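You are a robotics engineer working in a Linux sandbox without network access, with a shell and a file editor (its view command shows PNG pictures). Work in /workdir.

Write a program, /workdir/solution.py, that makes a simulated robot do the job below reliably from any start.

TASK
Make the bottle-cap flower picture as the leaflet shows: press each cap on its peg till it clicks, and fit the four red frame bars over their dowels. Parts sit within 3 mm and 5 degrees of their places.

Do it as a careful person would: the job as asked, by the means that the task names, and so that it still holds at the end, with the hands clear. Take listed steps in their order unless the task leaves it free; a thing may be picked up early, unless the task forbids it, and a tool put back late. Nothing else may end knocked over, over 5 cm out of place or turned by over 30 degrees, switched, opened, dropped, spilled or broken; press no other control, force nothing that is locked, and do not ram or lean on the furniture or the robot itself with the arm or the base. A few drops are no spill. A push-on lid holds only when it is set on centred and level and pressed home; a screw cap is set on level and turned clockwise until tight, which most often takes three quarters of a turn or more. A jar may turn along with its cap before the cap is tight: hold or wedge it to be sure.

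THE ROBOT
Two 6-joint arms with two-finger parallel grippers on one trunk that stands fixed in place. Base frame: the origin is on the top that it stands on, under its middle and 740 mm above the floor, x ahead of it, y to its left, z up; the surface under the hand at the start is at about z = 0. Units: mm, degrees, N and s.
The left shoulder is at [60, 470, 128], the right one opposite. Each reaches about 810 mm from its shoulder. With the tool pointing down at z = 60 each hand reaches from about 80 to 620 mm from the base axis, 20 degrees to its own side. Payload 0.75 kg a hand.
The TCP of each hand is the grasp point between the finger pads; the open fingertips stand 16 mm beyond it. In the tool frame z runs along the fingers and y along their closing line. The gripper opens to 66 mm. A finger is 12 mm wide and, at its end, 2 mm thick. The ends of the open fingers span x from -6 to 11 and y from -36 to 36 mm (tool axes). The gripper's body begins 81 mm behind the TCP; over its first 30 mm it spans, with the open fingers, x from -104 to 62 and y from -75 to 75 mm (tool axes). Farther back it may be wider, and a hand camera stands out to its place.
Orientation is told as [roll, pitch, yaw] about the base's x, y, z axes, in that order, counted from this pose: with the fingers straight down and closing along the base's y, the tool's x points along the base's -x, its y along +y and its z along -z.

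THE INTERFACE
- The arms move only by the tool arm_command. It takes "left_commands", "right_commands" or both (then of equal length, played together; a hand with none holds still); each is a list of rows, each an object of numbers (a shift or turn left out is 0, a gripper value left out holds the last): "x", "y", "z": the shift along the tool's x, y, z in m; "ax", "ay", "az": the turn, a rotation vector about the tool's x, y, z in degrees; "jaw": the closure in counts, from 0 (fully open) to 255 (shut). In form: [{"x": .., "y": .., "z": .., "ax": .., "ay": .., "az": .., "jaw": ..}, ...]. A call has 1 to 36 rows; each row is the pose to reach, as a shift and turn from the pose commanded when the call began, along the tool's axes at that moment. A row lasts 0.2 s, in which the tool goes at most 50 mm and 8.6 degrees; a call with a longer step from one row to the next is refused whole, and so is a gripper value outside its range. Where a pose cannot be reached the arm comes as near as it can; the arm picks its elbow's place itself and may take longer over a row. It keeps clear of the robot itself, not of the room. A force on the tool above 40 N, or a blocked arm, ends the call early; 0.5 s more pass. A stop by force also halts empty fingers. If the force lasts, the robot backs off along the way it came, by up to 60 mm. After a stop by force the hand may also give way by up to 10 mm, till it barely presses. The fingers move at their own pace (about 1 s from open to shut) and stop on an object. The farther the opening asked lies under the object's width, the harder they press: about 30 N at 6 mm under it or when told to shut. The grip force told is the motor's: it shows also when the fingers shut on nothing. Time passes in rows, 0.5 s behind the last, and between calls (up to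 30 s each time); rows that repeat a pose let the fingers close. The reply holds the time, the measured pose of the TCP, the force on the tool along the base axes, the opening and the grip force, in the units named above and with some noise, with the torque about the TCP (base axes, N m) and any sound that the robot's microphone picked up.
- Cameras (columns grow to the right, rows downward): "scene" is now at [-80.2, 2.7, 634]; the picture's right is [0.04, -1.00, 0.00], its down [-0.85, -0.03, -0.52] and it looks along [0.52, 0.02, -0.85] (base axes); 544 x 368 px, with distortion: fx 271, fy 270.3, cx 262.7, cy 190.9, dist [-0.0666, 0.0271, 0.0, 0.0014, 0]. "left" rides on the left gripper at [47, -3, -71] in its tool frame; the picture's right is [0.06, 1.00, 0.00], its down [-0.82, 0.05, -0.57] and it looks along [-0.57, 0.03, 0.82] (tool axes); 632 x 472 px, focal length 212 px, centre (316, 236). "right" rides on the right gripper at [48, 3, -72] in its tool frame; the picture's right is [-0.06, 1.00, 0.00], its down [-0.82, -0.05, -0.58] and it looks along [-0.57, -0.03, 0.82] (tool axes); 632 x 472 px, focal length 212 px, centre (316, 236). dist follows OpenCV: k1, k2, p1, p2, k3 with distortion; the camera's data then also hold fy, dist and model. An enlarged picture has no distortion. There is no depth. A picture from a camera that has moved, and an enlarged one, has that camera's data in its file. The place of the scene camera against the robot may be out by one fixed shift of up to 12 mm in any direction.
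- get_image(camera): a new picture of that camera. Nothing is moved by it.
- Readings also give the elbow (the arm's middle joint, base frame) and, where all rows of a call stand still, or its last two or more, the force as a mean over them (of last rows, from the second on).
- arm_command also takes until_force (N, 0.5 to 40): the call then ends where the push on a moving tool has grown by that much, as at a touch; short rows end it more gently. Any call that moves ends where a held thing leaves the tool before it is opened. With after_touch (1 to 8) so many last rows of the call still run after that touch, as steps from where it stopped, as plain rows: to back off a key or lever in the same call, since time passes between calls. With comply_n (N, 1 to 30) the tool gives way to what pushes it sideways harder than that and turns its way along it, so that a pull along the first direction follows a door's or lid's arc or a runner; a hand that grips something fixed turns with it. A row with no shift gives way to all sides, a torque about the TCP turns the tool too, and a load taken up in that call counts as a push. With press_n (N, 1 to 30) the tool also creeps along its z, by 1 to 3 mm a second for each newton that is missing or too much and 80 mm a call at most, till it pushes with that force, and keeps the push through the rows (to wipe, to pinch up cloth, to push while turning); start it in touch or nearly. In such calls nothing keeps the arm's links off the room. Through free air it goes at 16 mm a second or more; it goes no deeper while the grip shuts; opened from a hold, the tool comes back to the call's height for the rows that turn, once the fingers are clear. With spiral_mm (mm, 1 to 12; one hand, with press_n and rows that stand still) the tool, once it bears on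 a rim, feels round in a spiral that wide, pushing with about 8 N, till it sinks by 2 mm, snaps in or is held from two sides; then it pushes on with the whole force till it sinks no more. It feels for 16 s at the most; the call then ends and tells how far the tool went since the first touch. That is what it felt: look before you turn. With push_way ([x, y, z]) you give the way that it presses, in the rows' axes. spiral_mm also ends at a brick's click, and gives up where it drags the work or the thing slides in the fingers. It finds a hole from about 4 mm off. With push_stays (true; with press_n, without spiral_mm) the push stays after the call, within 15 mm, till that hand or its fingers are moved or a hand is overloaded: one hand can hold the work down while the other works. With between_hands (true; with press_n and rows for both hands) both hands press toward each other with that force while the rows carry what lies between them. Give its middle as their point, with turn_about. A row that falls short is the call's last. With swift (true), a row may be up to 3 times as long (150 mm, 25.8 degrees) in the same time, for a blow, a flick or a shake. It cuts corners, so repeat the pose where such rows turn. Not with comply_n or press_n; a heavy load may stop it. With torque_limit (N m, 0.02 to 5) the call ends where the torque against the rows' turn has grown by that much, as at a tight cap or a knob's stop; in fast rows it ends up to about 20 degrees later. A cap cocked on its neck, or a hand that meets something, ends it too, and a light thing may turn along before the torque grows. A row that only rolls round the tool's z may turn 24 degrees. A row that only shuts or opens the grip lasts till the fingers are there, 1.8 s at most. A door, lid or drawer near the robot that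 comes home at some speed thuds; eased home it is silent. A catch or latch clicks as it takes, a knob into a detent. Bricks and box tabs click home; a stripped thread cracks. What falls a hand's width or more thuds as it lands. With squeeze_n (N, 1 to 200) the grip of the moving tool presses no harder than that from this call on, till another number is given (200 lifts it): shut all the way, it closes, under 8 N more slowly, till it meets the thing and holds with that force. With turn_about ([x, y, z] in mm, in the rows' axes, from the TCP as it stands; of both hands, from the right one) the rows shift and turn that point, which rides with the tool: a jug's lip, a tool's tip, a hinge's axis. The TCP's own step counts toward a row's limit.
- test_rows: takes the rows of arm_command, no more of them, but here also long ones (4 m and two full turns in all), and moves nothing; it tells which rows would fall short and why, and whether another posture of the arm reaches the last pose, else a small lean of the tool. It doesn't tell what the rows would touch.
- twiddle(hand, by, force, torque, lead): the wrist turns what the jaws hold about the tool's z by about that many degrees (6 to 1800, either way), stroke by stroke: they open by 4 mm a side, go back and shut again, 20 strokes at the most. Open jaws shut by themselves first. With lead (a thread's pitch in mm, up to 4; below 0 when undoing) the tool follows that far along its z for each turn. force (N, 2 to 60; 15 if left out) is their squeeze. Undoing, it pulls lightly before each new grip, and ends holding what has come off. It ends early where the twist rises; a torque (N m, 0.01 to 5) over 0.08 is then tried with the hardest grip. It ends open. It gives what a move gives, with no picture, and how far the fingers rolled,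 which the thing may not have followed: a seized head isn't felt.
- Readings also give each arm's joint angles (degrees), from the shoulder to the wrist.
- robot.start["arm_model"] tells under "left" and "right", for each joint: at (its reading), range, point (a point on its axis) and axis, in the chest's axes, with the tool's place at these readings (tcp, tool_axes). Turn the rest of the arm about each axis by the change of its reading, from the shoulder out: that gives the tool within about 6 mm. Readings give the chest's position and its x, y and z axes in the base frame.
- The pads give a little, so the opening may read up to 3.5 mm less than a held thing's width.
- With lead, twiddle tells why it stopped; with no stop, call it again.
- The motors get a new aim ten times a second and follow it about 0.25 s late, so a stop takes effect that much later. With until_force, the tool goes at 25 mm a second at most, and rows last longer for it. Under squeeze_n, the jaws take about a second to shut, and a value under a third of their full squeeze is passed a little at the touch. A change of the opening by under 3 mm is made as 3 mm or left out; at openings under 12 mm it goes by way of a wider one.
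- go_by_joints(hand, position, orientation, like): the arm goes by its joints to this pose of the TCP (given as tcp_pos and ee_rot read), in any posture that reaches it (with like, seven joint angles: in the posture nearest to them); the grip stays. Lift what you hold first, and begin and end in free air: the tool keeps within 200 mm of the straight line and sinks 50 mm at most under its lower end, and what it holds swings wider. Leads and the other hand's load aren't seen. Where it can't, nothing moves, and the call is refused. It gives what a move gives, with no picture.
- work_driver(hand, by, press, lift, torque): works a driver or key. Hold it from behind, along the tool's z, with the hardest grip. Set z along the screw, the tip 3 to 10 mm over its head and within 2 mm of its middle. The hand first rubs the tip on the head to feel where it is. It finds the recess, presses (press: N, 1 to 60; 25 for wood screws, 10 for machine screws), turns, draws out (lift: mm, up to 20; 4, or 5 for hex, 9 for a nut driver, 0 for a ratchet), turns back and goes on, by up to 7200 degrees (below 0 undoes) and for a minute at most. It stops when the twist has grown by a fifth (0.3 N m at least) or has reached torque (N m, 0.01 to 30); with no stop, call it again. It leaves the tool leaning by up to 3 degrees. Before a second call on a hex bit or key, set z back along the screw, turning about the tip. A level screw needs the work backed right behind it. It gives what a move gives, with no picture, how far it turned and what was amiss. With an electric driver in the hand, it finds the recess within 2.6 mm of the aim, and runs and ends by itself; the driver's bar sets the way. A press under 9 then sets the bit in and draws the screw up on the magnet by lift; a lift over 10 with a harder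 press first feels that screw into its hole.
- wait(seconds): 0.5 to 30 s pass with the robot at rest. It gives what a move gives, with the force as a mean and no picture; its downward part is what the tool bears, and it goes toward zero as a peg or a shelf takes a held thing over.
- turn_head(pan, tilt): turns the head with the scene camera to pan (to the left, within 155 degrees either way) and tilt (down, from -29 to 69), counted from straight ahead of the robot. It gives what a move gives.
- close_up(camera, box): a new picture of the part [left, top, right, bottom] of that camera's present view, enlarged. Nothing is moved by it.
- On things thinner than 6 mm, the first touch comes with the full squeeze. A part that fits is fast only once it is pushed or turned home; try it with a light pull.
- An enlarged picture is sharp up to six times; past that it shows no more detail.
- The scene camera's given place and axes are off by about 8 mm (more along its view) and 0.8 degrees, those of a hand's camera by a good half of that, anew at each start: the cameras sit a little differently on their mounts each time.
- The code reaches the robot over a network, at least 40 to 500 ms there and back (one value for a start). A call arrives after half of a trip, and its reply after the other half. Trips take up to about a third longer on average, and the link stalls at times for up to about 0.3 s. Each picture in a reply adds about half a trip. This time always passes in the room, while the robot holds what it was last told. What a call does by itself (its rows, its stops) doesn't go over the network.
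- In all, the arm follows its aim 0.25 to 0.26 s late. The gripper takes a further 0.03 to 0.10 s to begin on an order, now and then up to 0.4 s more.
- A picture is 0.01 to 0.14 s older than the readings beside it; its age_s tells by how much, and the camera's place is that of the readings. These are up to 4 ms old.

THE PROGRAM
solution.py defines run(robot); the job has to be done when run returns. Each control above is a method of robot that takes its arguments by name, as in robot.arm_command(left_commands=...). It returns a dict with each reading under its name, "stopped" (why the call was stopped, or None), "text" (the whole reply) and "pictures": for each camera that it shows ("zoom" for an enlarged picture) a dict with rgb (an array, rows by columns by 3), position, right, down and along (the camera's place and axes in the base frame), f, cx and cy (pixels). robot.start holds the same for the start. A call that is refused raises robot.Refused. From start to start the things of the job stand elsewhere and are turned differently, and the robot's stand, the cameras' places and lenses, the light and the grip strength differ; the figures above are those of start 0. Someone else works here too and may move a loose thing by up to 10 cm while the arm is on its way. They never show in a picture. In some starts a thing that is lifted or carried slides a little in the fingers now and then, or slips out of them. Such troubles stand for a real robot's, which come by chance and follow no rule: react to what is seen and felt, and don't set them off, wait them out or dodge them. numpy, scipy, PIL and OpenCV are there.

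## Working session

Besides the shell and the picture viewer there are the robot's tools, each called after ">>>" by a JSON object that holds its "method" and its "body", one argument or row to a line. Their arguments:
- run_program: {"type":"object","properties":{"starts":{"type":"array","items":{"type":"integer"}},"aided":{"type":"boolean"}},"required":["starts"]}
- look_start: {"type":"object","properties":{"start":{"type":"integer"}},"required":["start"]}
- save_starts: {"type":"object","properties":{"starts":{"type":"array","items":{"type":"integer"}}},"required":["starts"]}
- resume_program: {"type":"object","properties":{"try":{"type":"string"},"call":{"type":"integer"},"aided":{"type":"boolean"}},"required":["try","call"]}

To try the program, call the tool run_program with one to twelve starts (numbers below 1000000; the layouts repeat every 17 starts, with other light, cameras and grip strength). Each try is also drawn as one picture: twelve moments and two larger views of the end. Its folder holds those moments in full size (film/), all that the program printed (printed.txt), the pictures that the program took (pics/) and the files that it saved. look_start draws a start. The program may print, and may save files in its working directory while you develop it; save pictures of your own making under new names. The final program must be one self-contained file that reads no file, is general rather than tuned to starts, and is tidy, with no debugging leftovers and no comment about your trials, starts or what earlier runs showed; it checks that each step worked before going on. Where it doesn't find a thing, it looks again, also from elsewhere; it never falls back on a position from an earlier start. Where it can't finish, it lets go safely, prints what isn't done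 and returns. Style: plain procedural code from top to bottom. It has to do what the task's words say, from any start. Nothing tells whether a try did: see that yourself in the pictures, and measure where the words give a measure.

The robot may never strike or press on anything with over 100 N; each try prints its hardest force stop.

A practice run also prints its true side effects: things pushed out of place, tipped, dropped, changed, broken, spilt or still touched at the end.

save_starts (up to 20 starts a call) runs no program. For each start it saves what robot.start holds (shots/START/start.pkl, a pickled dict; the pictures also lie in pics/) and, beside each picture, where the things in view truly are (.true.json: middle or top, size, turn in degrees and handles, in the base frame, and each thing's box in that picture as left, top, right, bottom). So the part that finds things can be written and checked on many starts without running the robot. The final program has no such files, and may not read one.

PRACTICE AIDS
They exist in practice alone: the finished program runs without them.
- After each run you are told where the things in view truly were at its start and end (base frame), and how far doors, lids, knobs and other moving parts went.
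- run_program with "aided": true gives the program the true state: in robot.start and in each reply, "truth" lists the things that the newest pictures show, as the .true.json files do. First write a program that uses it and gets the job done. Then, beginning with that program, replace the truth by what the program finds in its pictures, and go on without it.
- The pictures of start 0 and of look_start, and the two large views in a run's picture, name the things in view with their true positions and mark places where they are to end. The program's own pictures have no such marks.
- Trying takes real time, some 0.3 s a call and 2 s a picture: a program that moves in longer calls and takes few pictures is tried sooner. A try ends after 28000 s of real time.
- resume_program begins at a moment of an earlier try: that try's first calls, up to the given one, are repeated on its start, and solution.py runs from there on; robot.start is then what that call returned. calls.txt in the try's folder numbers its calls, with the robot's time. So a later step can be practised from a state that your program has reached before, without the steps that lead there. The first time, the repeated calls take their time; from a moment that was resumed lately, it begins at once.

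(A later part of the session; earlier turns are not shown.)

View /workdir/v/a.png

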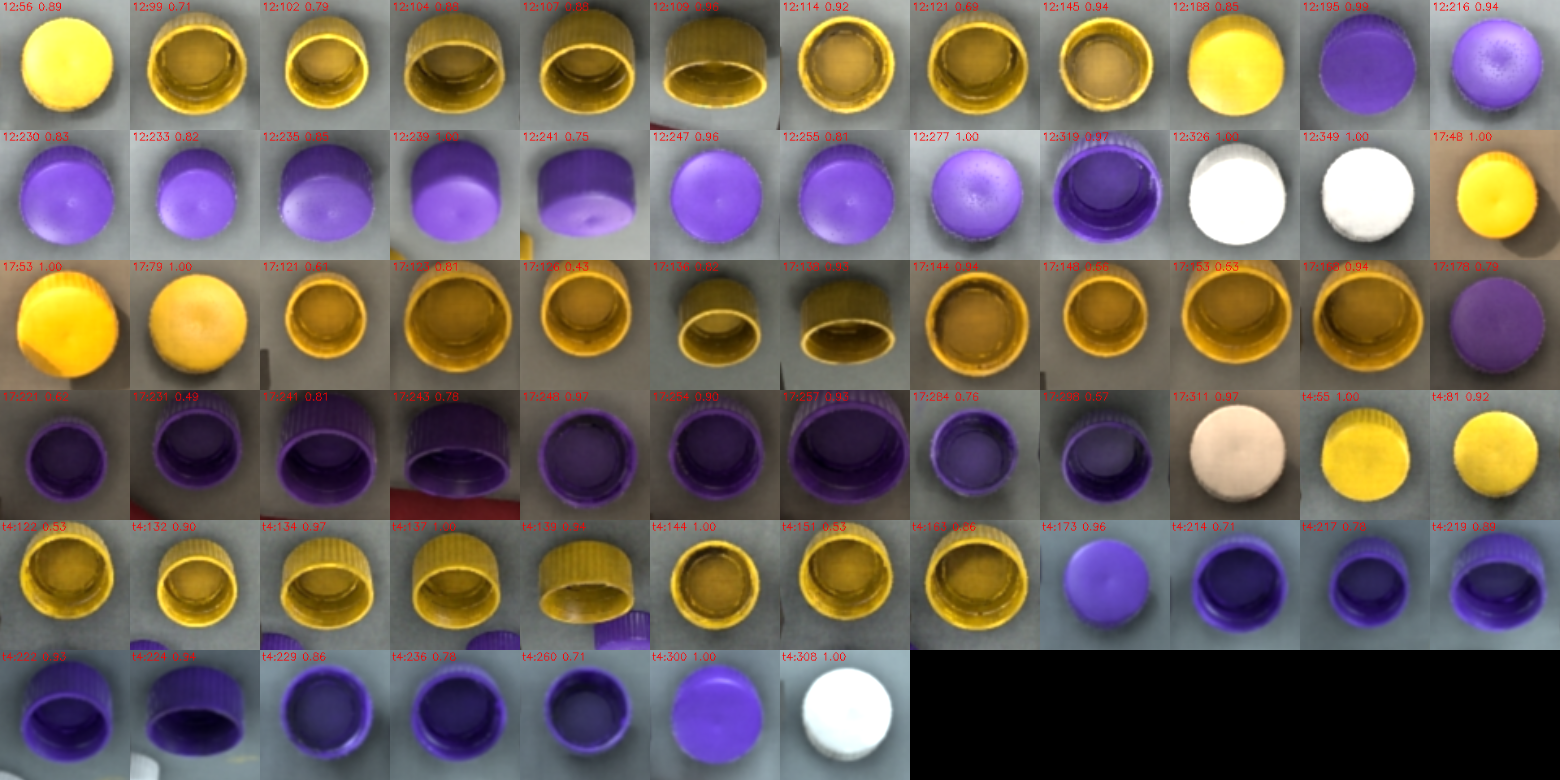

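```bash
cd /workdir && ./build.sh && wc -l src/*.py solution.py && cat src/10_base.py src/15_debug.py src/20_vision.py
```

```text
   157 src/10_base.py
    15 src/15_debug.py
   218 src/20_vision.py
   174 src/25_parts.py
   257 src/30_arm.py
   151 src/40_survey.py
   174 src/50_plan.py
   257 src/60_handle.py
   256 src/90_job.py
  1659 solution.py
  3318 total
"""Bottle-cap flower picture: press 14 caps on their pegs and fit the four frame bars.

Lengths are in mm and angles in radians.  Poses are 4 x 4 matrices.  The board's frame has its
origin on the table under the board's middle, x toward the flowers' heads and y to the left.
"""
from types import SimpleNamespace

import cv2
import numpy as np
from scipy.optimize import least_squares
from scipy.spatial.transform import Rotation

# ---------------------------------------------------------------- the kit

BOARD_TOP = 15.0
BOARD_HALF = np.array([114.6, 159.5])
RING_R = 21.04
PEG_R, PEG_H = 11.8, 9.0
DOWEL_H = 13.0
CAP_R, CAP_H = 13.8, 13.0
BAR_W, BAR_H, HOLE_R = 18.0, 14.0, 3.25
BAR_LENGTH = {"long": 320.0, "short": 193.0}
BAR_HOLE = {"long": 110.0, "short": 60.0}


def flower(x, y, first_petal):
    turns = np.radians(first_petal - 72 * np.arange(5))
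    return [(x, y)] + [(x + 38 * np.cos(a), y + 38 * np.sin(a)) for a in turns]


PEGS = np.array(flower(30, 74, 10) + flower(34, -52, -10) + [(-40, 8), (-42, -112)])

# ---------------------------------------------------------------- geometry

UP = np.array([0.0, 0.0, 1.0])
TOOL_DOWN = np.diag([-1.0, 1.0, -1.0])
inv = np.linalg.inv
norm = np.linalg.norm


def rot_x(a):
    return np.array([[1, 0, 0], [0, np.cos(a), -np.sin(a)], [0, np.sin(a), np.cos(a)]])


def rot_y(a):
    return np.array([[np.cos(a), 0, np.sin(a)], [0, 1, 0], [-np.sin(a), 0, np.cos(a)]])


def rot_z(a):
    return np.array([[np.cos(a), -np.sin(a), 0], [np.sin(a), np.cos(a), 0], [0, 0, 1]])


def pose(position=(0, 0, 0), rotation=np.eye(3)):
    T = np.eye(4)
    T[:3, :3], T[:3, 3] = rotation, position
    return T


def from_vector(v):
    return pose(v[:3], cv2.Rodrigues(np.array(v[3:], float))[0])


def to_vector(T):
    return np.r_[T[:3, 3], Rotation.from_matrix(T[:3, :3]).as_rotvec()]


def apply(T, points):
    return np.asarray(points, float) @ T[:3, :3].T + T[:3, 3]


def raised(T, height):
    return pose([0, 0, height]) @ T


def between(A, B, share):
    turn = Rotation.from_matrix(A[:3, :3].T @ B[:3, :3]).as_rotvec()
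    return pose(A[:3, 3] + share * (B[:3, 3] - A[:3, 3]), A[:3, :3] @ cv2.Rodrigues(share * turn)[0])


def angle_between(A, B):
    return np.arccos(np.clip((np.trace(A[:3, :3].T @ B[:3, :3]) - 1) / 2, -1, 1))


def heading(T):
    return np.arctan2(T[1, 0], T[0, 0])


def levelled(T, z=0.0):
    return pose([*T[:2, 3], z], rot_z(heading(T)))


def wrap(angle, period=2 * np.pi):
    return (angle + period / 2) % period - period / 2


def circle(count):
    t = np.linspace(0, 2 * np.pi, count, endpoint=False)
    return np.c_[np.cos(t), np.sin(t), 0 * t]


def hand_axes(yaw, lean=0.0):
    """Fingers down, the camera looking toward yaw; lean tips the fingers that way."""
    return rot_z(yaw) @ rot_y(-lean) @ TOOL_DOWN


# ---------------------------------------------------------------- the arms' kinematics

SHOULDER = np.array([60.0, 470.0, 128.0])
UPPER_ARM = np.array([59.55, 0.0, 300.0])
FOREARM, WRIST_TO_TCP = 300.0, 199.7
JOINT_LOW = np.radians([-150, -75, 22, -80, 8, -168])
JOINT_HIGH = np.radians([150, 66, 168, 80, 120, 168])


def chain(side, q):
    """The tool's pose as the motors read it, with a point on each joint's axis and the axes."""
    R = rot_z(-side * q[0])
    shoulder, across = SHOULDER * [1, side, 1], R[:, 1]
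    elbow = shoulder + R @ rot_y(q[1]) @ UPPER_ARM
    R = R @ rot_y(q[1] + q[2] - np.pi / 2)
    wrist = elbow + FOREARM * R[:, 0]
    R = R @ rot_x(-side * q[3])
    axes = [-side * UP, across, across, -side * R[:, 0], R[:, 1]]
    R = R @ rot_y(q[4]) @ rot_x(-side * q[5])
    T = pose(wrist + WRIST_TO_TCP * R[:, 0], R @ rot_y(np.pi / 2))
    return T, np.array([shoulder, shoulder, elbow, wrist, wrist, wrist]), np.array(axes + [-side * R[:, 0]])


def solve_joints(side, T):
    """Joint angles, elbow up, for a tool pose; beyond its reach the arm is stretched out."""
    w = T[:3, 3] - WRIST_TO_TCP * T[:3, 2] - SHOULDER * [1, side, 1]
    upper, offset = norm(UPPER_ARM), np.arctan2(UPPER_ARM[0], UPPER_ARM[2])
    waist = np.arctan2(w[1], w[0])
    bend = np.arccos(np.clip((w @ w - upper ** 2 - FOREARM ** 2) / (2 * upper * FOREARM), -1, 1))
    rise = np.arctan2(w[2], norm(w[:2])) + np.arctan2(FOREARM * np.sin(bend), upper + FOREARM * np.cos(bend))
    M = (rot_z(waist) @ rot_y(bend - rise)).T @ T[:3, :3] @ rot_y(-np.pi / 2)
    return np.array([-side * waist, np.pi / 2 - rise - offset, bend + offset,
                     -side * np.arctan2(M[1, 0], -M[2, 0]), np.arccos(np.clip(M[0, 0], -1, 1)),
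                     -side * np.arctan2(M[0, 1], M[0, 2])])


def jacobian(side, q):
    T, points, axes = chain(side, q)
    return np.vstack([np.cross(axes, T[:3, 3] - points).T, axes.T])


def weight_torques(side, q):
    """The torques (N m) that the arm's own weight puts on its joints."""
    T, points, axes = chain(side, q)
    masses = [(2, 0.8, 0.3 * points[1] + 0.7 * points[2]), (3, 0.75, (points[2] + points[3]) / 2),
              (6, 0.9, apply(T, [-10, 0, -110]))]
    torques = np.zeros(6)
    for last, kg, at in masses:
        torques[:last] -= 9.81e-3 * kg * (np.cross(at - points, UP) * axes).sum(1)[:last]
    return torques


import pickle, time  #dbg
LOG, TRACE, ROBOT = [], [], []  #dbg
def V(T): return to_vector(T) * [1, 1, 1, 57.3, 57.3, 57.3]  #dbg
def trace(*a):  #dbg
    TRACE.append(f"[{ROBOT[0].calls}] " + " ".join(str(np.round(x, 2).tolist()).replace(", ", " ") if isinstance(x, (float, np.ndarray, np.floating)) else str(x) for x in a))  #dbg
class Counted:  #dbg
    def __init__(s, r): s.r, s.calls, s.start, s.Refused = r, 0, r.start, r.Refused; ROBOT.append(s)  #dbg
    def __getattr__(s, n):  #dbg
        def f(*a, **k):  #dbg
            s.calls += 1  #dbg
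            return getattr(s.r, n)(*a, **k)  #dbg
        return f  #dbg
def dump():  #dbg
    open("trace.txt", "w").write("\n".join(TRACE) + "\n"); pickle.dump(LOG, open("log.pkl", "wb"))  #dbg
DEBUG = False  #dbg
# ---------------------------------------------------------------- pictures and edges


def make_view(picture):
    axes = np.c_[picture["right"], picture["down"], picture["along"]]
    u, _, v = np.linalg.svd(axes)
    image = cv2.GaussianBlur(np.asarray(picture["rgb"], np.float32), (0, 0), 0.7)
    return SimpleNamespace(told=pose(picture["position"], u @ v), f=picture["f"], image=image,
                           centre=np.array([picture["cx"], picture["cy"]]) - 0.5,
                           size=np.array(image.shape[1::-1]))


def pixels(view, points):
    """Project points that are given in the camera's frame."""
    return view.centre + view.f * points[..., :2] / np.maximum(points[..., 2:], 1e-3)


def in_view(view, points, margin=0):
    uv = pixels(view, points)
    return (points[..., 2] > 12) & (uv > margin).all(-1) & (uv < view.size - 1 - margin).all(-1)


def sample(image, uv):
    grid = np.asarray(uv, np.float32).reshape(len(uv), -1, 2)
    colours = cv2.remap(image, grid[..., 0], grid[..., 1], cv2.INTER_LINEAR, borderMode=cv2.BORDER_REPLICATE)
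    return colours.reshape(*uv.shape[:-1], -1)


def logs(colours):
    return np.log(colours + 6)


def find_edges(view, X, points, along, outward, reach, accept):
    """Seek an outline within reach (mm) of where the pose X (thing to camera) puts it.

    accept(inside, outside) judges the colours on an edge's two sides.  Returns the points whose
    edge was found, with its pixel and normal, and how many points lay in view.
    """
    seen = in_view(view, apply(X, points), 4)
    points, along, outward = points[seen], along[seen], outward[seen]
    if not len(points):
        return SimpleNamespace(view=view, points=points, uv=np.zeros((0, 2)), normal=np.zeros((0, 2)), tried=0)
    Q = apply(X, points)
    uv = pixels(view, Q)
    tangent = pixels(view, apply(X, points + 0.05 * along)) - uv
    normal = tangent[:, ::-1] * [1, -1] / (norm(tangent, axis=1, keepdims=True) + 1e-12)
    normal *= np.sign(((pixels(view, apply(X, points + 0.05 * outward)) - uv) * normal).sum(1, keepdims=True))
    reach = np.clip(reach * view.f / Q[:, 2:], 1.5, 90)
    gap = 5
    steps = np.arange(-int(2 * reach.max()) - gap - 1, int(2 * reach.max()) + gap + 2) * 0.5
    profile = sample(view.image, uv[:, None] + steps[:, None] * normal[:, None])
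    inside, outside, steps = profile[:, :-2 * gap], profile[:, 2 * gap:], steps[gap:-gap]
    change = (outside - inside) / (norm(outside - inside, axis=2, keepdims=True) + 1e-6)
    slope = ((profile[:, gap + 1:1 - gap] - profile[:, gap - 1:-1 - gap]) * change).sum(2)
    good = accept(inside, outside) & (abs(steps) <= reach)
    good[:, 1:-1] &= (slope[:, 1:-1] >= slope[:, :-2]) & (slope[:, 1:-1] > slope[:, 2:])
    good[:, [0, -1]] = False
    score = np.where(good, slope * (1 - 0.5 * (steps / reach) ** 2), 0)
    k = np.nonzero(score.max(1) > 1.5)[0]
    j = score.argmax(1)[k]
    before, peak, after = slope[k, j - 1], slope[k, j], slope[k, j + 1]
    shift = steps[j] + 0.25 * (before - after) / np.minimum(before - 2 * peak + after, -1e-6)
    return SimpleNamespace(view=view, points=points[k], uv=uv[k] + shift[:, None] * normal[k],
                           normal=normal[k], tried=len(points))


def fit_outline(outline, guess, spread, reaches, start=None):
    """Fit a pose (thing to camera) to the edges that outline(pose, reach) finds.

    spread tells how far guess may be off, as shifts along and turns about the thing's own axes.
    """
    X = guess if start is None else start
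    for reach in reaches:
        found = outline(X, reach)
        for _ in range(4):
            info = np.diag(1 / np.square(spread))
            pull = -info @ to_vector(inv(guess) @ X)
            misses = []
            for e in found:
                Q = apply(X, e.points)
                per_mm = e.view.f / Q[:, 2]
                miss = ((pixels(e.view, Q) - e.uv) * e.normal).sum(1)
                G = np.c_[e.normal, -(e.normal * Q[:, :2]).sum(1) / Q[:, 2]] * per_mm[:, None] @ X[:3, :3]
                J = np.c_[G, np.cross(e.points, G)]
                scale = np.maximum(0.4 * reach * per_mm, 0.4)
                weight = 1 / (scale * (1 + (miss / scale) ** 2)) ** 2
                info = info + J.T @ (J * weight[:, None])
                pull = pull - J.T @ (miss * weight)
                misses.append(abs(miss) / np.maximum(0.55 * reach * per_mm, 0.9))
            X = X @ from_vector(np.linalg.solve(info, pull))
    hits = np.array([(m < 1).sum() for m in misses])
    tried = np.array([e.tried for e in found])
    return SimpleNamespace(X=X, cover=inv(info), hits=hits.sum(), share=hits.sum() / max(tried.sum(), 1),
                           shares=hits / np.maximum(tried, 1), found=found)


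def flatten(view, camera, low, high, cell, z):
    """The picture laid out on the level z, rows along x and columns along y, and what it covers."""
    x, y = np.meshgrid(np.arange(low[0], high[0], cell), np.arange(low[1], high[1], cell), indexing="ij")
    Q = apply(inv(camera), np.stack([x, y, 0 * x + z], -1))
    return sample(view.image, pixels(view, Q)), in_view(view, Q)


# ---------------------------------------------------------------- the board


def is_pale(colours):
    l = logs(colours)
    return (abs(l[..., 0] - l[..., 1]) < 0.27) & (abs(l[..., 2] - l[..., 1]) < 0.22)


def ring_edge(inside, outside):
    d = logs(inside) - logs(outside)
    return (d[..., 1] < -0.2) & (d[..., 2] - d[..., 1] > 0.13) & (d[..., 0] - d[..., 1] > 0.06) & is_pale(outside)


def rim_edge(inside, outside):
    d = logs(outside) - logs(inside)
    return (d[..., 2] < -0.2) & (d[..., 1] > -1.4) & (d[..., 0] - d[..., 1] < 0.45) & is_pale(inside)


def board_marks():
    """Points and outward directions of the printed rings and of the board's rim."""
    outward = np.tile(circle(60), (len(PEGS), 1))
    rings = np.c_[np.repeat(PEGS, 60, 0), np.full(len(outward), BOARD_TOP)] + RING_R * outward
    free = (norm(rings[:, None, :2] - PEGS, axis=2) < RING_R + 1.5).sum(1) < 2
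    sides = np.repeat(circle(4).round(), 60, 0)
    run = np.tile(np.linspace(-0.98, 0.98, 60), 4)[:, None] * np.cross(UP, sides)
    rim = (sides + run) * np.r_[BOARD_HALF, 0] + BOARD_TOP * UP
    return [(rings[free], outward[free], ring_edge), (rim, sides, rim_edge)]


BOARD_MARKS = board_marks()


def track_board(view, guess, reaches=(5, 2.5, 1.2, 0.7), capped=(), spread=(40, 40, 30, 0.1, 0.1, 0.2)):
    """The board's pose in the camera's frame; capped lists the pegs that carry a cap."""
    eye = inv(guess)[:3, 3]
    radii = np.where(np.isin(np.arange(len(PEGS)), capped), CAP_R, PEG_R) + 1
    marks = []
    for points, outward, accept in BOARD_MARKS:
        clear = np.ones(len(points), bool)
        for z in (CAP_H / 2, CAP_H):
            sight = points + (eye - points) * z / (eye[2] - BOARD_TOP)
            clear &= (norm(sight[:, None, :2] - PEGS, axis=2) > radii).all(1)
        marks.append((points[clear], outward[clear], accept))

    def outline(X, reach):
        return [find_edges(view, X, p, np.cross(UP, n), n, reach, accept) for p, n, accept in marks]

    return fit_outline(outline, guess, spread, reaches)


def search_board(view, camera, centre, capped=()):
    """Find the board anywhere round centre, given a rough pose of the camera."""
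    cell, half = 3, 260
    low = np.asarray(centre[:2]) - half
    image, seen = flatten(view, camera, low, low + 2 * half, cell, BOARD_TOP)
    l = logs(image)
    purple = (l[..., 0] - l[..., 1] > 0.07) & (l[..., 2] - l[..., 1] > 0.12) & (image.max(2) > 45) & seen
    purple = cv2.GaussianBlur(purple.astype(np.float32), (0, 0), 1.2)
    x, y = np.mgrid[-44:45, -44:45] * cell
    guesses = []
    for yaw in np.radians(np.arange(-24, 25, 4)):
        pegs = PEGS @ rot_z(yaw)[:2, :2].T
        d = np.hypot(x[..., None] - pegs[:, 0], y[..., None] - pegs[:, 1]).min(2)
        pattern = np.select([d < 10, d < RING_R, d < RING_R + 15], [-0.3, 1, -0.6], 0).astype(np.float32)
        score = cv2.filter2D(purple, -1, pattern, borderType=cv2.BORDER_CONSTANT)
        at = low + cell * np.array(np.unravel_index(score.argmax(), score.shape))
        guesses.append((score.max(), inv(camera) @ pose([*at, 0], rot_z(yaw))))
    guesses.sort(key=lambda g: -g[0])
    best = None
    for tilt in ([0, 0], [0.05, 0], [-0.05, 0], [0, 0.05], [0, -0.05]):
        for _, guess in guesses[:3]:
            fit = track_board(view, guess @ from_vector([0, 0, 0, *tilt, 0]), (10, 6, 3, 1.5, 0.7), capped)
            if best is None or fit.hits > best.hits:
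                best = fit
            if best.share > 0.6 and best.hits > 200:
                return best
    return best if best.share > 0.4 and best.hits > 150 else None


# ---------------------------------------------------------------- the fingers

TIP = 16.0
FINGER_EDGES = [([7.9, -0.1, 16.14], [-1.9, -0.18, 15.86], [0, -1, 0]),
                ([7.89, 1.63, 16.14], [11.97, 10.59, -4], [1, 0, 0.5]),
                ([-1.9, -0.18, 15.86], [-8.82, 1.78, -4], [-0.3, -1, 0])]


def finger_edge(inside, outside):
    return (outside.sum(-1) > 1.7 * inside.sum(-1)) & (inside.max(-1) < 100) & is_pale(outside)


def fit_fingers(shots, mount):
    """The camera's pose in the tool's frame, from views of the fingers at known openings."""
    def outline(X, reach):
        found = []
        for view, width in shots:
            for mirror in ([1, 1, 1], [1, -1, 1]):
                for a, b, outward in FINGER_EDGES:
                    points = (np.linspace(a, b, 20)[2:-2] + [0, width / 2, 0]) * mirror
                    along = np.tile(points[1] - points[0], (len(points), 1))
                    found.append(find_edges(view, X, points, along, 0 * along + np.multiply(outward, mirror),
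                                            reach, finger_edge))
        return found

    best = None
    for shift in np.vstack([np.zeros(3), 5 * np.eye(3), -5 * np.eye(3)]):
        fit = fit_outline(outline, inv(mount), [6, 6, 6, 0.005, 0.005, 0.005], (9, 6, 4, 2, 1, 0.5),
                          inv(mount) @ pose(shift))
        if best is None or fit.hits > best.hits:
            best = fit
        if best.share > 0.7:
            break
    return best
```

```bash
cd /workdir && cat src/25_parts.py src/30_arm.py
```

```text
# ---------------------------------------------------------------- caps and bars in pictures

COLOURS = ("yellow", "violet", "white")
TABLE_LOW, TABLE_HIGH = np.array([-60, -660]), np.array([780, 680])
CELL = 2


def tints(colours):
    l = logs(colours)
    return l[..., 0] - l[..., 1], l[..., 2] - l[..., 1]


def warmth(colours):
    l = logs(colours)
    return l[..., 0] - l[..., 2]


def has_colour(kind, colours):
    red, blue = tints(colours)
    if kind == "violet":
        return (blue > 0.55) & (red > 0.1) & (red < blue + 0.1)
    if kind == "yellow":
        return (blue < -0.7) & (red < 0.6)
    if kind == "white":
        return is_pale(colours)
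    return (red > 0.33) & (blue > -0.2 - 0.15 * red) & (red > blue + 0.22)


def strength(kind, colours):
    """A measure that is higher on such a part than on what lies round it."""
    red, blue = tints(colours)
    return {"violet": blue, "yellow": -blue, "white": 1.5 * logs(colours)[..., 1]}.get(kind, red)


def outline_points(kind):
    """Points round a part's underside, for keeping it clear of things."""
    if kind in COLOURS:
        return CAP_R * circle(8)
    return np.array([(x * BAR_LENGTH[kind] / 2, y * BAR_W / 2, 0) for x in np.linspace(-1, 1, 11) for y in (1, -1)])


def cap_outline(kind, eye):
    """Points, directions and outward directions of a cap's outline as seen from eye."""
    rounding = 2.4 if kind == "violet" else 1.7
    outward = circle(72)
    out = outward @ eye - CAP_R
    tilt = np.arctan2(np.maximum(-out, 0), eye[2] - CAP_H)[:, None]
    top = (CAP_R - rounding + rounding * np.cos(tilt)) * outward + (CAP_H - rounding + rounding * np.sin(tilt)) * UP
    points = np.where(out[:, None] > 0, CAP_R * outward, top)
    return points, np.cross(UP, outward), outward


def bar_outline(kind, eye):
    """The same for a bar's long sides, its ends and its two holes."""
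    half, parts = np.array([BAR_LENGTH[kind] / 2, BAR_W / 2, 0]), []
    for axis, count in ((1, 60), (0, 12)):
        outward = np.repeat([np.eye(3)[axis], -np.eye(3)[axis]], count, 0)
        along = np.cross(UP, outward)
        points = (outward + np.tile(np.linspace(-0.85, 0.85, count), 2)[:, None] * along) * half
        points[((eye - points) * outward).sum(1) < 0, 2] = BAR_H
        parts.append((points, along, outward))
    outward = np.tile(circle(24), (2, 1))
    centres = np.repeat([[BAR_HOLE[kind], 0, BAR_H], [-BAR_HOLE[kind], 0, BAR_H]], 24, 0)
    return parts + [(centres + HOLE_R * outward, np.cross(UP, outward), -outward)]


def fit_part(view, kind, guess, spread, reaches, start=None):
    """A part's pose in the camera's frame; its origin is the middle of its underside."""
    def border(inside, outside):
        return has_colour(kind, inside) & (strength(kind, inside) > strength(kind, outside) + 0.17)

    def hole(inside, outside):
        return has_colour(kind, inside) & (logs(outside)[..., 0] < logs(inside)[..., 0] - 0.15)

    def outline(X, reach):
        eye = inv(X)[:3, 3]
        if kind in COLOURS:
            return [find_edges(view, X, *cap_outline(kind, eye), reach, border)]
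        sides, ends, holes = bar_outline(kind, eye)
        return [find_edges(view, X, *sides, reach, border), find_edges(view, X, *ends, reach, border),
                find_edges(view, X, *holes, min(reach, 3), hole)]

    return fit_outline(outline, guess, spread, reaches, start)


def blobs(mask, low, cell):
    count, labels = cv2.connectedComponents(mask.astype(np.uint8))
    return [low + cell * np.argwhere(labels == i) for i in np.nonzero(np.bincount(labels.ravel()) > 200 / cell ** 2)[0] if i]


def main_axes(blob):
    return np.linalg.svd(blob - blob.mean(0), full_matrices=False)[2]


def explain_caps(kind, blob, eye):
    """The caps that would make a patch of their colour: kind, middle and direction of each."""
    slant = norm(blob.mean(0) - eye[:2]) / eye[2]
    caps = len(blob) * CELL ** 2 / (CAP_R * (np.pi * CAP_R + 2 * CAP_H * slant))
    count, way = max(int(0.4 + caps), 1), main_axes(blob)[0]
    if count > 3 or not 0.45 < caps / count < 1.3:
        return []
    pieces = np.array_split(blob[np.argsort(blob @ way)], count)
    return [(kind, piece.mean(0), way) for piece in pieces if np.ptp(piece @ main_axes(piece)[0]) < 54]


def split_bars(blob):
    """Cut a red patch into straight strips, the longest first."""
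    if np.ptp(blob @ main_axes(blob)[1]) < 38:
        return [blob]
    across = (blob - blob.mean(0)) @ circle(360)[:180, :2].T
    offsets = np.arange(-150, 150, 2)
    counts = np.array([(abs(across - offset) < 12).sum(0) for offset in offsets])
    offset, way = np.unravel_index(counts.argmax(), counts.shape)
    away = abs(across[:, way] - offsets[offset])
    return [strip for strip in (blob[away < 12], blob[away > 16]) if len(strip) * CELL ** 2 > 1500]


def explain_bars(blob):
    """The same for a red patch; where a strip is too short, either of its ends may be hidden."""
    bars = []
    for strip in split_bars(blob):
        middle, way = strip.mean(0), main_axes(strip)[0]
        run = (strip - middle) @ way
        for kind, length in BAR_LENGTH.items():
            lack = length + 6 - np.ptp(run)
            if -20 < lack < 70:
                shifts = [0] if lack < 14 else [lack / 2, -lack / 2]
                bars += [(kind, middle + way * ((run.max() + run.min()) / 2 + shift), way) for shift in shifts]
    return bars


def white_patches(image, table, board):
    """What is lighter than the table round it, or warmer than the bluish board."""
    light, warm = logs(image)[..., 1], cv2.GaussianBlur(warmth(image), (0, 0), 1)
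    level = np.percentile(light[table], 65)
    plain = np.where(table & is_pale(image) & (light > level - 0.7), light, level)
    white = table & (light > cv2.medianBlur((40 * plain).astype(np.uint8), 35) / 40 + 0.27)
    board = board & is_pale(image)
    if board.any():
        white |= board & (warm > np.median(warm[board]) + 0.07) & (light > np.median(light[board]) - 0.3)
    return white


def guess_parts(job, view, camera, z, allowed):
    """Rough poses of parts that would stand at the level z, from the colours where allowed(x, y)."""
    image, seen = flatten(view, camera, TABLE_LOW, TABLE_HIGH, CELL, z + CAP_H / 2)
    x, y = TABLE_LOW[:, None, None] + CELL * np.indices(seen.shape)
    seen[seen] = allowed(x[seen], y[seen])
    board = on_board(job, x, y)
    if (seen & ~board).sum() < 500:
        return []
    white = white_patches(image, seen & ~board, seen & board)
    guesses = []
    for colour in COLOURS + ("red",):
        mask = seen & has_colour(colour, image) & (white if colour == "white" else True)
        for blob in blobs(cv2.morphologyEx(mask.astype(np.uint8), cv2.MORPH_OPEN, np.ones((3, 3))), TABLE_LOW, CELL):
            guesses += explain_caps(colour, blob, camera[:3, 3]) if colour in COLOURS else explain_bars(blob)
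    return [SimpleNamespace(kind=kind, pose=pose([*middle, z], rot_z(np.arctan2(way[1], way[0]))), stray=True)
            for kind, middle, way in guesses]


def find_parts(job, view, camera):
    """The caps and bars that lie flat on the table."""
    found = []
    for guess in guess_parts(job, view, camera, 0, lambda x, y: on_table(job, x, y)):
        kind = guess.kind
        spread = [8, 8, 0.01, 1e-4, 1e-4, 1e-4] if kind in COLOURS else [8, 8, 10, 1e-4, 1e-4, 0.05]
        fit = fit_part(view, kind, inv(camera) @ guess.pose, spread, (6, 3, 2))
        whole = in_view(view, apply(fit.X, outline_points(kind)), 3).all()
        if whole and (fit.share > 0.68 if kind in COLOURS else (fit.shares > [0.42, 0.4, 0.1]).all()):
            found.append(SimpleNamespace(kind=kind, pose=levelled(camera @ fit.X), stray=False, share=fit.share))
    return found


# ---------------------------------------------------------------- moving the arms

SAG = np.radians([0, 0.15, 0.14, 0, 0, 0])
FRICTION = np.radians([0.33, 0.87, 0.52, 0.2, 0.25, 0.38])
GIVE = np.radians([0.19, 0.19, 0.2, 0.75, 0.75, 1.8])
LEVER = np.array([500, 500, 350, 200, 200, 120])
OPEN = 66.0
KEEP_OUT = np.array([(0, 0, 58, 84)] + [(60, y, r, h) for y in (470, -470) for r, h in ((120, 72), (85, 137))])


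def hand_hull(width):
    """Points on the outside of the fingers, the camera and the gripper's body."""
    half = width / 2
    levels = [(TIP, -2, 8, half), (TIP, -2, 8, half + 2), (10, -4, 9, half + 4.7), (5, -6, 10, half + 7),
              (-4, -9, 12, half + 11), (-30, -20, 18, half + 24), (-60, -35, 30, half + 40), (-60, 25, 72, 25),
              (-81, -104, 62, 75), (-81, -104, 62, 25), (-150, -110, 70, 80)]
    return np.array([(x, side * y, z) for z, back, front, y in levels
                     for x in np.linspace(back, front, 3) for side in (1, -1)])


OPEN_HAND = hand_hull(OPEN)


class Setback(Exception):
    """A step did not work; the job may go on with a fresh attempt."""


def make_arm(job, name, side):
    arm = SimpleNamespace(job=job, name=name, side=side, offsets=np.zeros(6), base=np.eye(4), command=None,
                          extra=np.zeros((3, 6)), solution=np.zeros(18), tried=[], parked=False, heard="", load=None)
    note(arm, job.robot.start)
    arm.mount = arm.seen_mount = inv(chain(side, arm.q)[0]) @ make_view(job.robot.start["pictures"][name]).told
    return arm


def note(arm, reply):
    axes = Rotation.from_euler("xyz", reply[arm.name + "_ee_rot"], degrees=True).as_matrix() @ TOOL_DOWN
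    arm.q = solve_joints(arm.side, pose(reply[arm.name + "_tcp_pos"], axes))
    arm.width = reply[arm.name + "_width"]
    arm.force = np.array(reply[arm.name + "_force"])
    arm.reply = reply
    arm.heard += " ".join(line for line in reply["text"].splitlines() if line.startswith("heard"))


def tool(arm, q=None):
    """Where the tool truly is."""
    return arm.base @ chain(arm.side, (arm.q if q is None else q) + arm.offsets)[0]


def camera(arm):
    return tool(arm) @ arm.mount


def joints(arm, T):
    """The joint readings at which the tool is truly at T."""
    return solve_joints(arm.side, inv(arm.base) @ T) - arm.offsets


def reachable(arm, T, margin=0.0):
    """Whether the joints get there, and the robot lets the hand come that near to its own body."""
    q = joints(arm, T)
    if (q < JOINT_LOW + margin).any() or (q > JOINT_HIGH - margin).any():
        return False
    hull = apply(chain(arm.side, q)[0], OPEN_HAND)[:, None]
    return not ((norm(hull[..., :2] - KEEP_OUT[:, :2], axis=2) < KEEP_OUT[:, 2]) & (hull[..., 2] < KEEP_OUT[:, 3])).any()


def aim(arm, q, way=0):
    """The joint command that brings the soft joints to q, each sliding the given way."""
    way = np.zeros(6, int) + way
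    return q - SAG * weight_torques(arm.side, q) + way * FRICTION + arm.extra[way, np.arange(6)]


def check_stop(arm):
    if arm.reply["stopped"] or "out of reach" in arm.reply["text"]:
        arm.command = chain(arm.side, aim(arm, arm.q))[0]
        trace("STOP", arm.reply["text"][:400], arm.force)  #dbg
        raise Setback(f"the {arm.name} arm fell short ({(arm.reply['stopped'] or 'out of reach')[:40]})")


def jump(arm, T):
    """Go by the joints; this also fixes what the commanded pose is."""
    command = chain(arm.side, aim(arm, joints(arm, T)))[0]
    angles = Rotation.from_matrix(command[:3, :3] @ TOOL_DOWN).as_euler("xyz", degrees=True)
    note(arm, arm.job.robot.go_by_joints(hand=arm.name, position=command[:3, 3].tolist(), orientation=angles.tolist(),
                                         like=list(arm.reply[arm.name + "_joint angles"])))
    arm.command, arm.parked = command, False
    check_stop(arm)


def send(arm, commands, width=None, **options):
    """Play joint commands as rows, splitting steps that are too long."""
    poses = [arm.command]
    for q in commands:
        last, T = poses[-1], chain(arm.side, q)[0]
        count = 1 + int(max(norm(T[:3, 3] - last[:3, 3]) / 48, angle_between(last, T) / np.radians(8.3)))
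        poses += [between(last, T, (i + 1) / count) for i in range(count)]
    arm.parked = False
    for first in range(1, len(poses), 36):
        rows = []
        for T in poses[first:first + 36]:
            v = to_vector(inv(arm.command) @ T)
            rows.append(dict(zip(("x", "y", "z", "ax", "ay", "az"), np.r_[v[:3] / 1000, np.degrees(v[3:])].tolist())))
            if width is not None:
                rows[-1]["jaw"] = int(round(255 * (1 - width / OPEN)))
        note(arm, arm.job.robot.arm_command(**{arm.name + "_commands": rows}, **options))
        arm.command = poses[first + len(rows) - 1]
        check_stop(arm)


def grip(arm, width):
    """Set the opening while the arm rests in the middle of its friction."""
    send(arm, [aim(arm, arm.q)])
    note(arm, arm.job.robot.arm_command(**{arm.name + "_commands": [{"jaw": int(round(255 * (1 - width / OPEN)))}] * 2}))


def follow(arm, path, width=None):
    """Run through joint readings, leading each joint by its friction."""
    commands, way, last = [], np.zeros(6, int), arm.q
    for q in path:
        way = np.where(abs(q - last) * LEVER > 0.1, np.sign(q - last), way).astype(int)
        commands.append(aim(arm, q, way))
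        last = q
    send(arm, commands + commands[-1:], width)
    return way


def eased(count):
    return (1 - np.cos(np.pi * np.arange(1, count + 1) / count)) / 2


def move(arm, goal, pace=25.0, width=None):
    """Go to goal in a straight line, at about pace mm a row."""
    start = tool(arm)
    count = 1 + int(max(norm(goal[:3, 3] - start[:3, 3]) / pace, angle_between(start, goal) / np.radians(5)))
    return follow(arm, [joints(arm, between(start, goal, s)) for s in eased(count + 1)], width)


def settle(arm, goal, tolerance=0.6, points=((0, 0, TIP),), slack=1.3):
    """Nudge the arm till the given points of the tool are level with where goal puts them.

    Their height may be off by slack.  The last millimetres are left to the wrist, which is finer.
    """
    for attempt in range(9):
        now, start = tool(arm), arm.q
        error = apply(goal, points) - apply(now, points)
        miss = norm(error[:, :2], axis=1).max()
        if (miss < tolerance and abs(error[:, 2]).max() < slack) or attempt == 8:
            return miss
        step = joints(arm, goal) - start
        if miss < 2 and abs(error[:, 2]).max() < slack and angle_between(now, goal) < 0.015:
            axes = chain(arm.side, start + arm.offsets)[2][3:] @ arm.base[:3, :3].T
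            wrist = now[:3, 3] - WRIST_TO_TCP * now[:3, 2]
            J = np.vstack([np.cross(axes, p - wrist)[:, :2].T for p in apply(now, points)])
            step = np.r_[0, 0, 0, np.linalg.solve(J.T @ J + 15 ** 2 * np.eye(3), J.T @ error[:, :2].ravel())]
        way = np.where(abs(step) * LEVER > 0.35 * tolerance, np.sign(step), 0).astype(int)
        send(arm, [aim(arm, start + step * abs(way) * s, way) for s in (0, 0.5, 1, 1)])
        arm.extra[way, np.arange(6)] += 0.4 * abs(way) * np.clip(start + step - arm.q, -0.004, 0.004)
        arm.extra[1:] = np.clip(arm.extra[1:], -FRICTION, FRICTION)
        arm.extra[0] = arm.extra[1:].mean(0)


def sink(arm, start, deepest=12):
    """Go to start and on downward in gentle steps; tell whether the hand came to bear on something."""
    move(arm, start, 4)
    step, free = np.clip(7 * GIVE @ jacobian(arm.side, arm.q)[2] ** 2 / 1000, 1.2, 3.5), arm.force[2]
    for depth in np.arange(step, deepest + step, step).clip(max=deepest):
        follow(arm, [joints(arm, raised(start, -depth))] * 2)
        if arm.force[2] > free + 6 or tool(arm)[2, 3] > start[2, 3] - depth + 2.8:
            return True
    return False


def push(arm, goal, newtons):
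    """Press straight down with about that force while the tool stays over goal."""
    q = joints(arm, goal)
    send(arm, [aim(arm, q, [0, 1, 0, 0, 0, 0]) - GIVE * newtons * jacobian(arm.side, q)[2] / 1000] * 4)


def look(arm, box=None):
    robot = arm.job.robot
    if box is None:
        return make_view(robot.get_image(camera=arm.name)["pictures"][arm.name])
    return make_view(robot.close_up(camera=arm.name, box=[int(b) for b in box])["pictures"]["zoom"])


def park_pose(arm):
    return pose([300, 500 * arm.side, 240], hand_axes(0))


# ---------------------------------------------------------------- calibration

FINGER_BOX = (190, 120, 442, 308)
STATIONS = [(-50, 90, 150, 55, 0), (-60, 20, 95, 0, 0), (-40, 190, 110, 95, -10), (10, 40, 90, 130, 10),
            (-110, 110, 90, 20, -15), (-40, 230, 130, 10, 0)]


def calibrate(arm):
    """Fit the joints' zero errors and the arm's footing to all sightings of the board."""
    spread = np.r_[np.radians([0.01, 0.6, 0.6, 6, 3, 3]), 20, 20, 1.5, np.radians([0.04, 0.04, 4]),
                   0.3, 0.3, 0.3, np.radians([0.25, 0.25, 0.25])]

    def misfit(z):
        x = z * spread
        base, mount = from_vector(x[6:12]), arm.seen_mount @ from_vector(x[12:])
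        errors = [to_vector(inv(seen) @ base @ chain(arm.side, q + x[:6])[0] @ mount) for q, seen in arm.sightings]
        return np.r_[(np.array(errors) / [0.5, 0.5, 0.5, 0.0025, 0.0025, 0.0025]).ravel(), z]

    fit = least_squares(misfit, arm.solution, max_nfev=10)
    arm.solution, x = fit.x, fit.x * spread
    arm.offsets, arm.base, arm.mount = x[:6], from_vector(x[6:12]), arm.seen_mount @ from_vector(x[12:])
    return np.sqrt(np.mean(fit.fun ** 2))


def sight_board(arm, view):
    """The camera's true pose, told by the board in this view, or None."""
    job = arm.job
    fit = track_board(view, inv(camera(arm)) @ job.board, capped=job.capped)
    if fit.share < 0.45 or fit.hits < 150:
        fit = search_board(view, camera(arm), job.board[:3, 3], job.capped)
    return None if fit is None else job.board @ inv(fit.X)


def find_mount(arm):
    """Place the camera on the hand by a look at the fingers; tell whether that worked."""
    shots = []
    for width in (20, OPEN):
        grip(arm, width)
        shots.append((look(arm, FINGER_BOX), arm.width))
    fit = fit_fingers(shots, arm.seen_mount)
    trace(arm.name, "fingers", fit.share, V(inv(fit.X) @ inv(arm.seen_mount)))  #dbg
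    if fit.share > 0.4:
        arm.seen_mount = inv(fit.X)
    return fit.share > 0.4


def get_to_know(arm):
    """Look at the fingers and at the board from several postures to learn where the hand truly is."""
    job, side = arm.job, arm.side
    arm.sightings, mounted, misfit = [], False, np.inf
    for x, y, z, yaw, lean in STATIONS:
        goal = job.board @ pose([x, side * y, z], hand_axes(np.radians(-side * yaw), np.radians(lean)))
        if not reachable(arm, goal):
            continue
        move(arm, goal, 30)
        if z < 120 and not mounted:
            mounted = find_mount(arm)
        seen = sight_board(arm, look(arm))
        if seen is not None:
            arm.sightings.append((arm.q, seen))
            misfit = calibrate(arm)
    LOG.append(("calib", side, arm.sightings, arm.seen_mount, arm.offsets, arm.base, arm.mount, job.board, job.eye))  #dbg
    trace(arm.name, len(arm.sightings), misfit, np.degrees(arm.offsets), V(arm.base))  #dbg
    if not mounted or len(arm.sightings) < 4 or misfit > 1.5:
        raise Setback(f"the {arm.name} hand could not be placed against the board")
```

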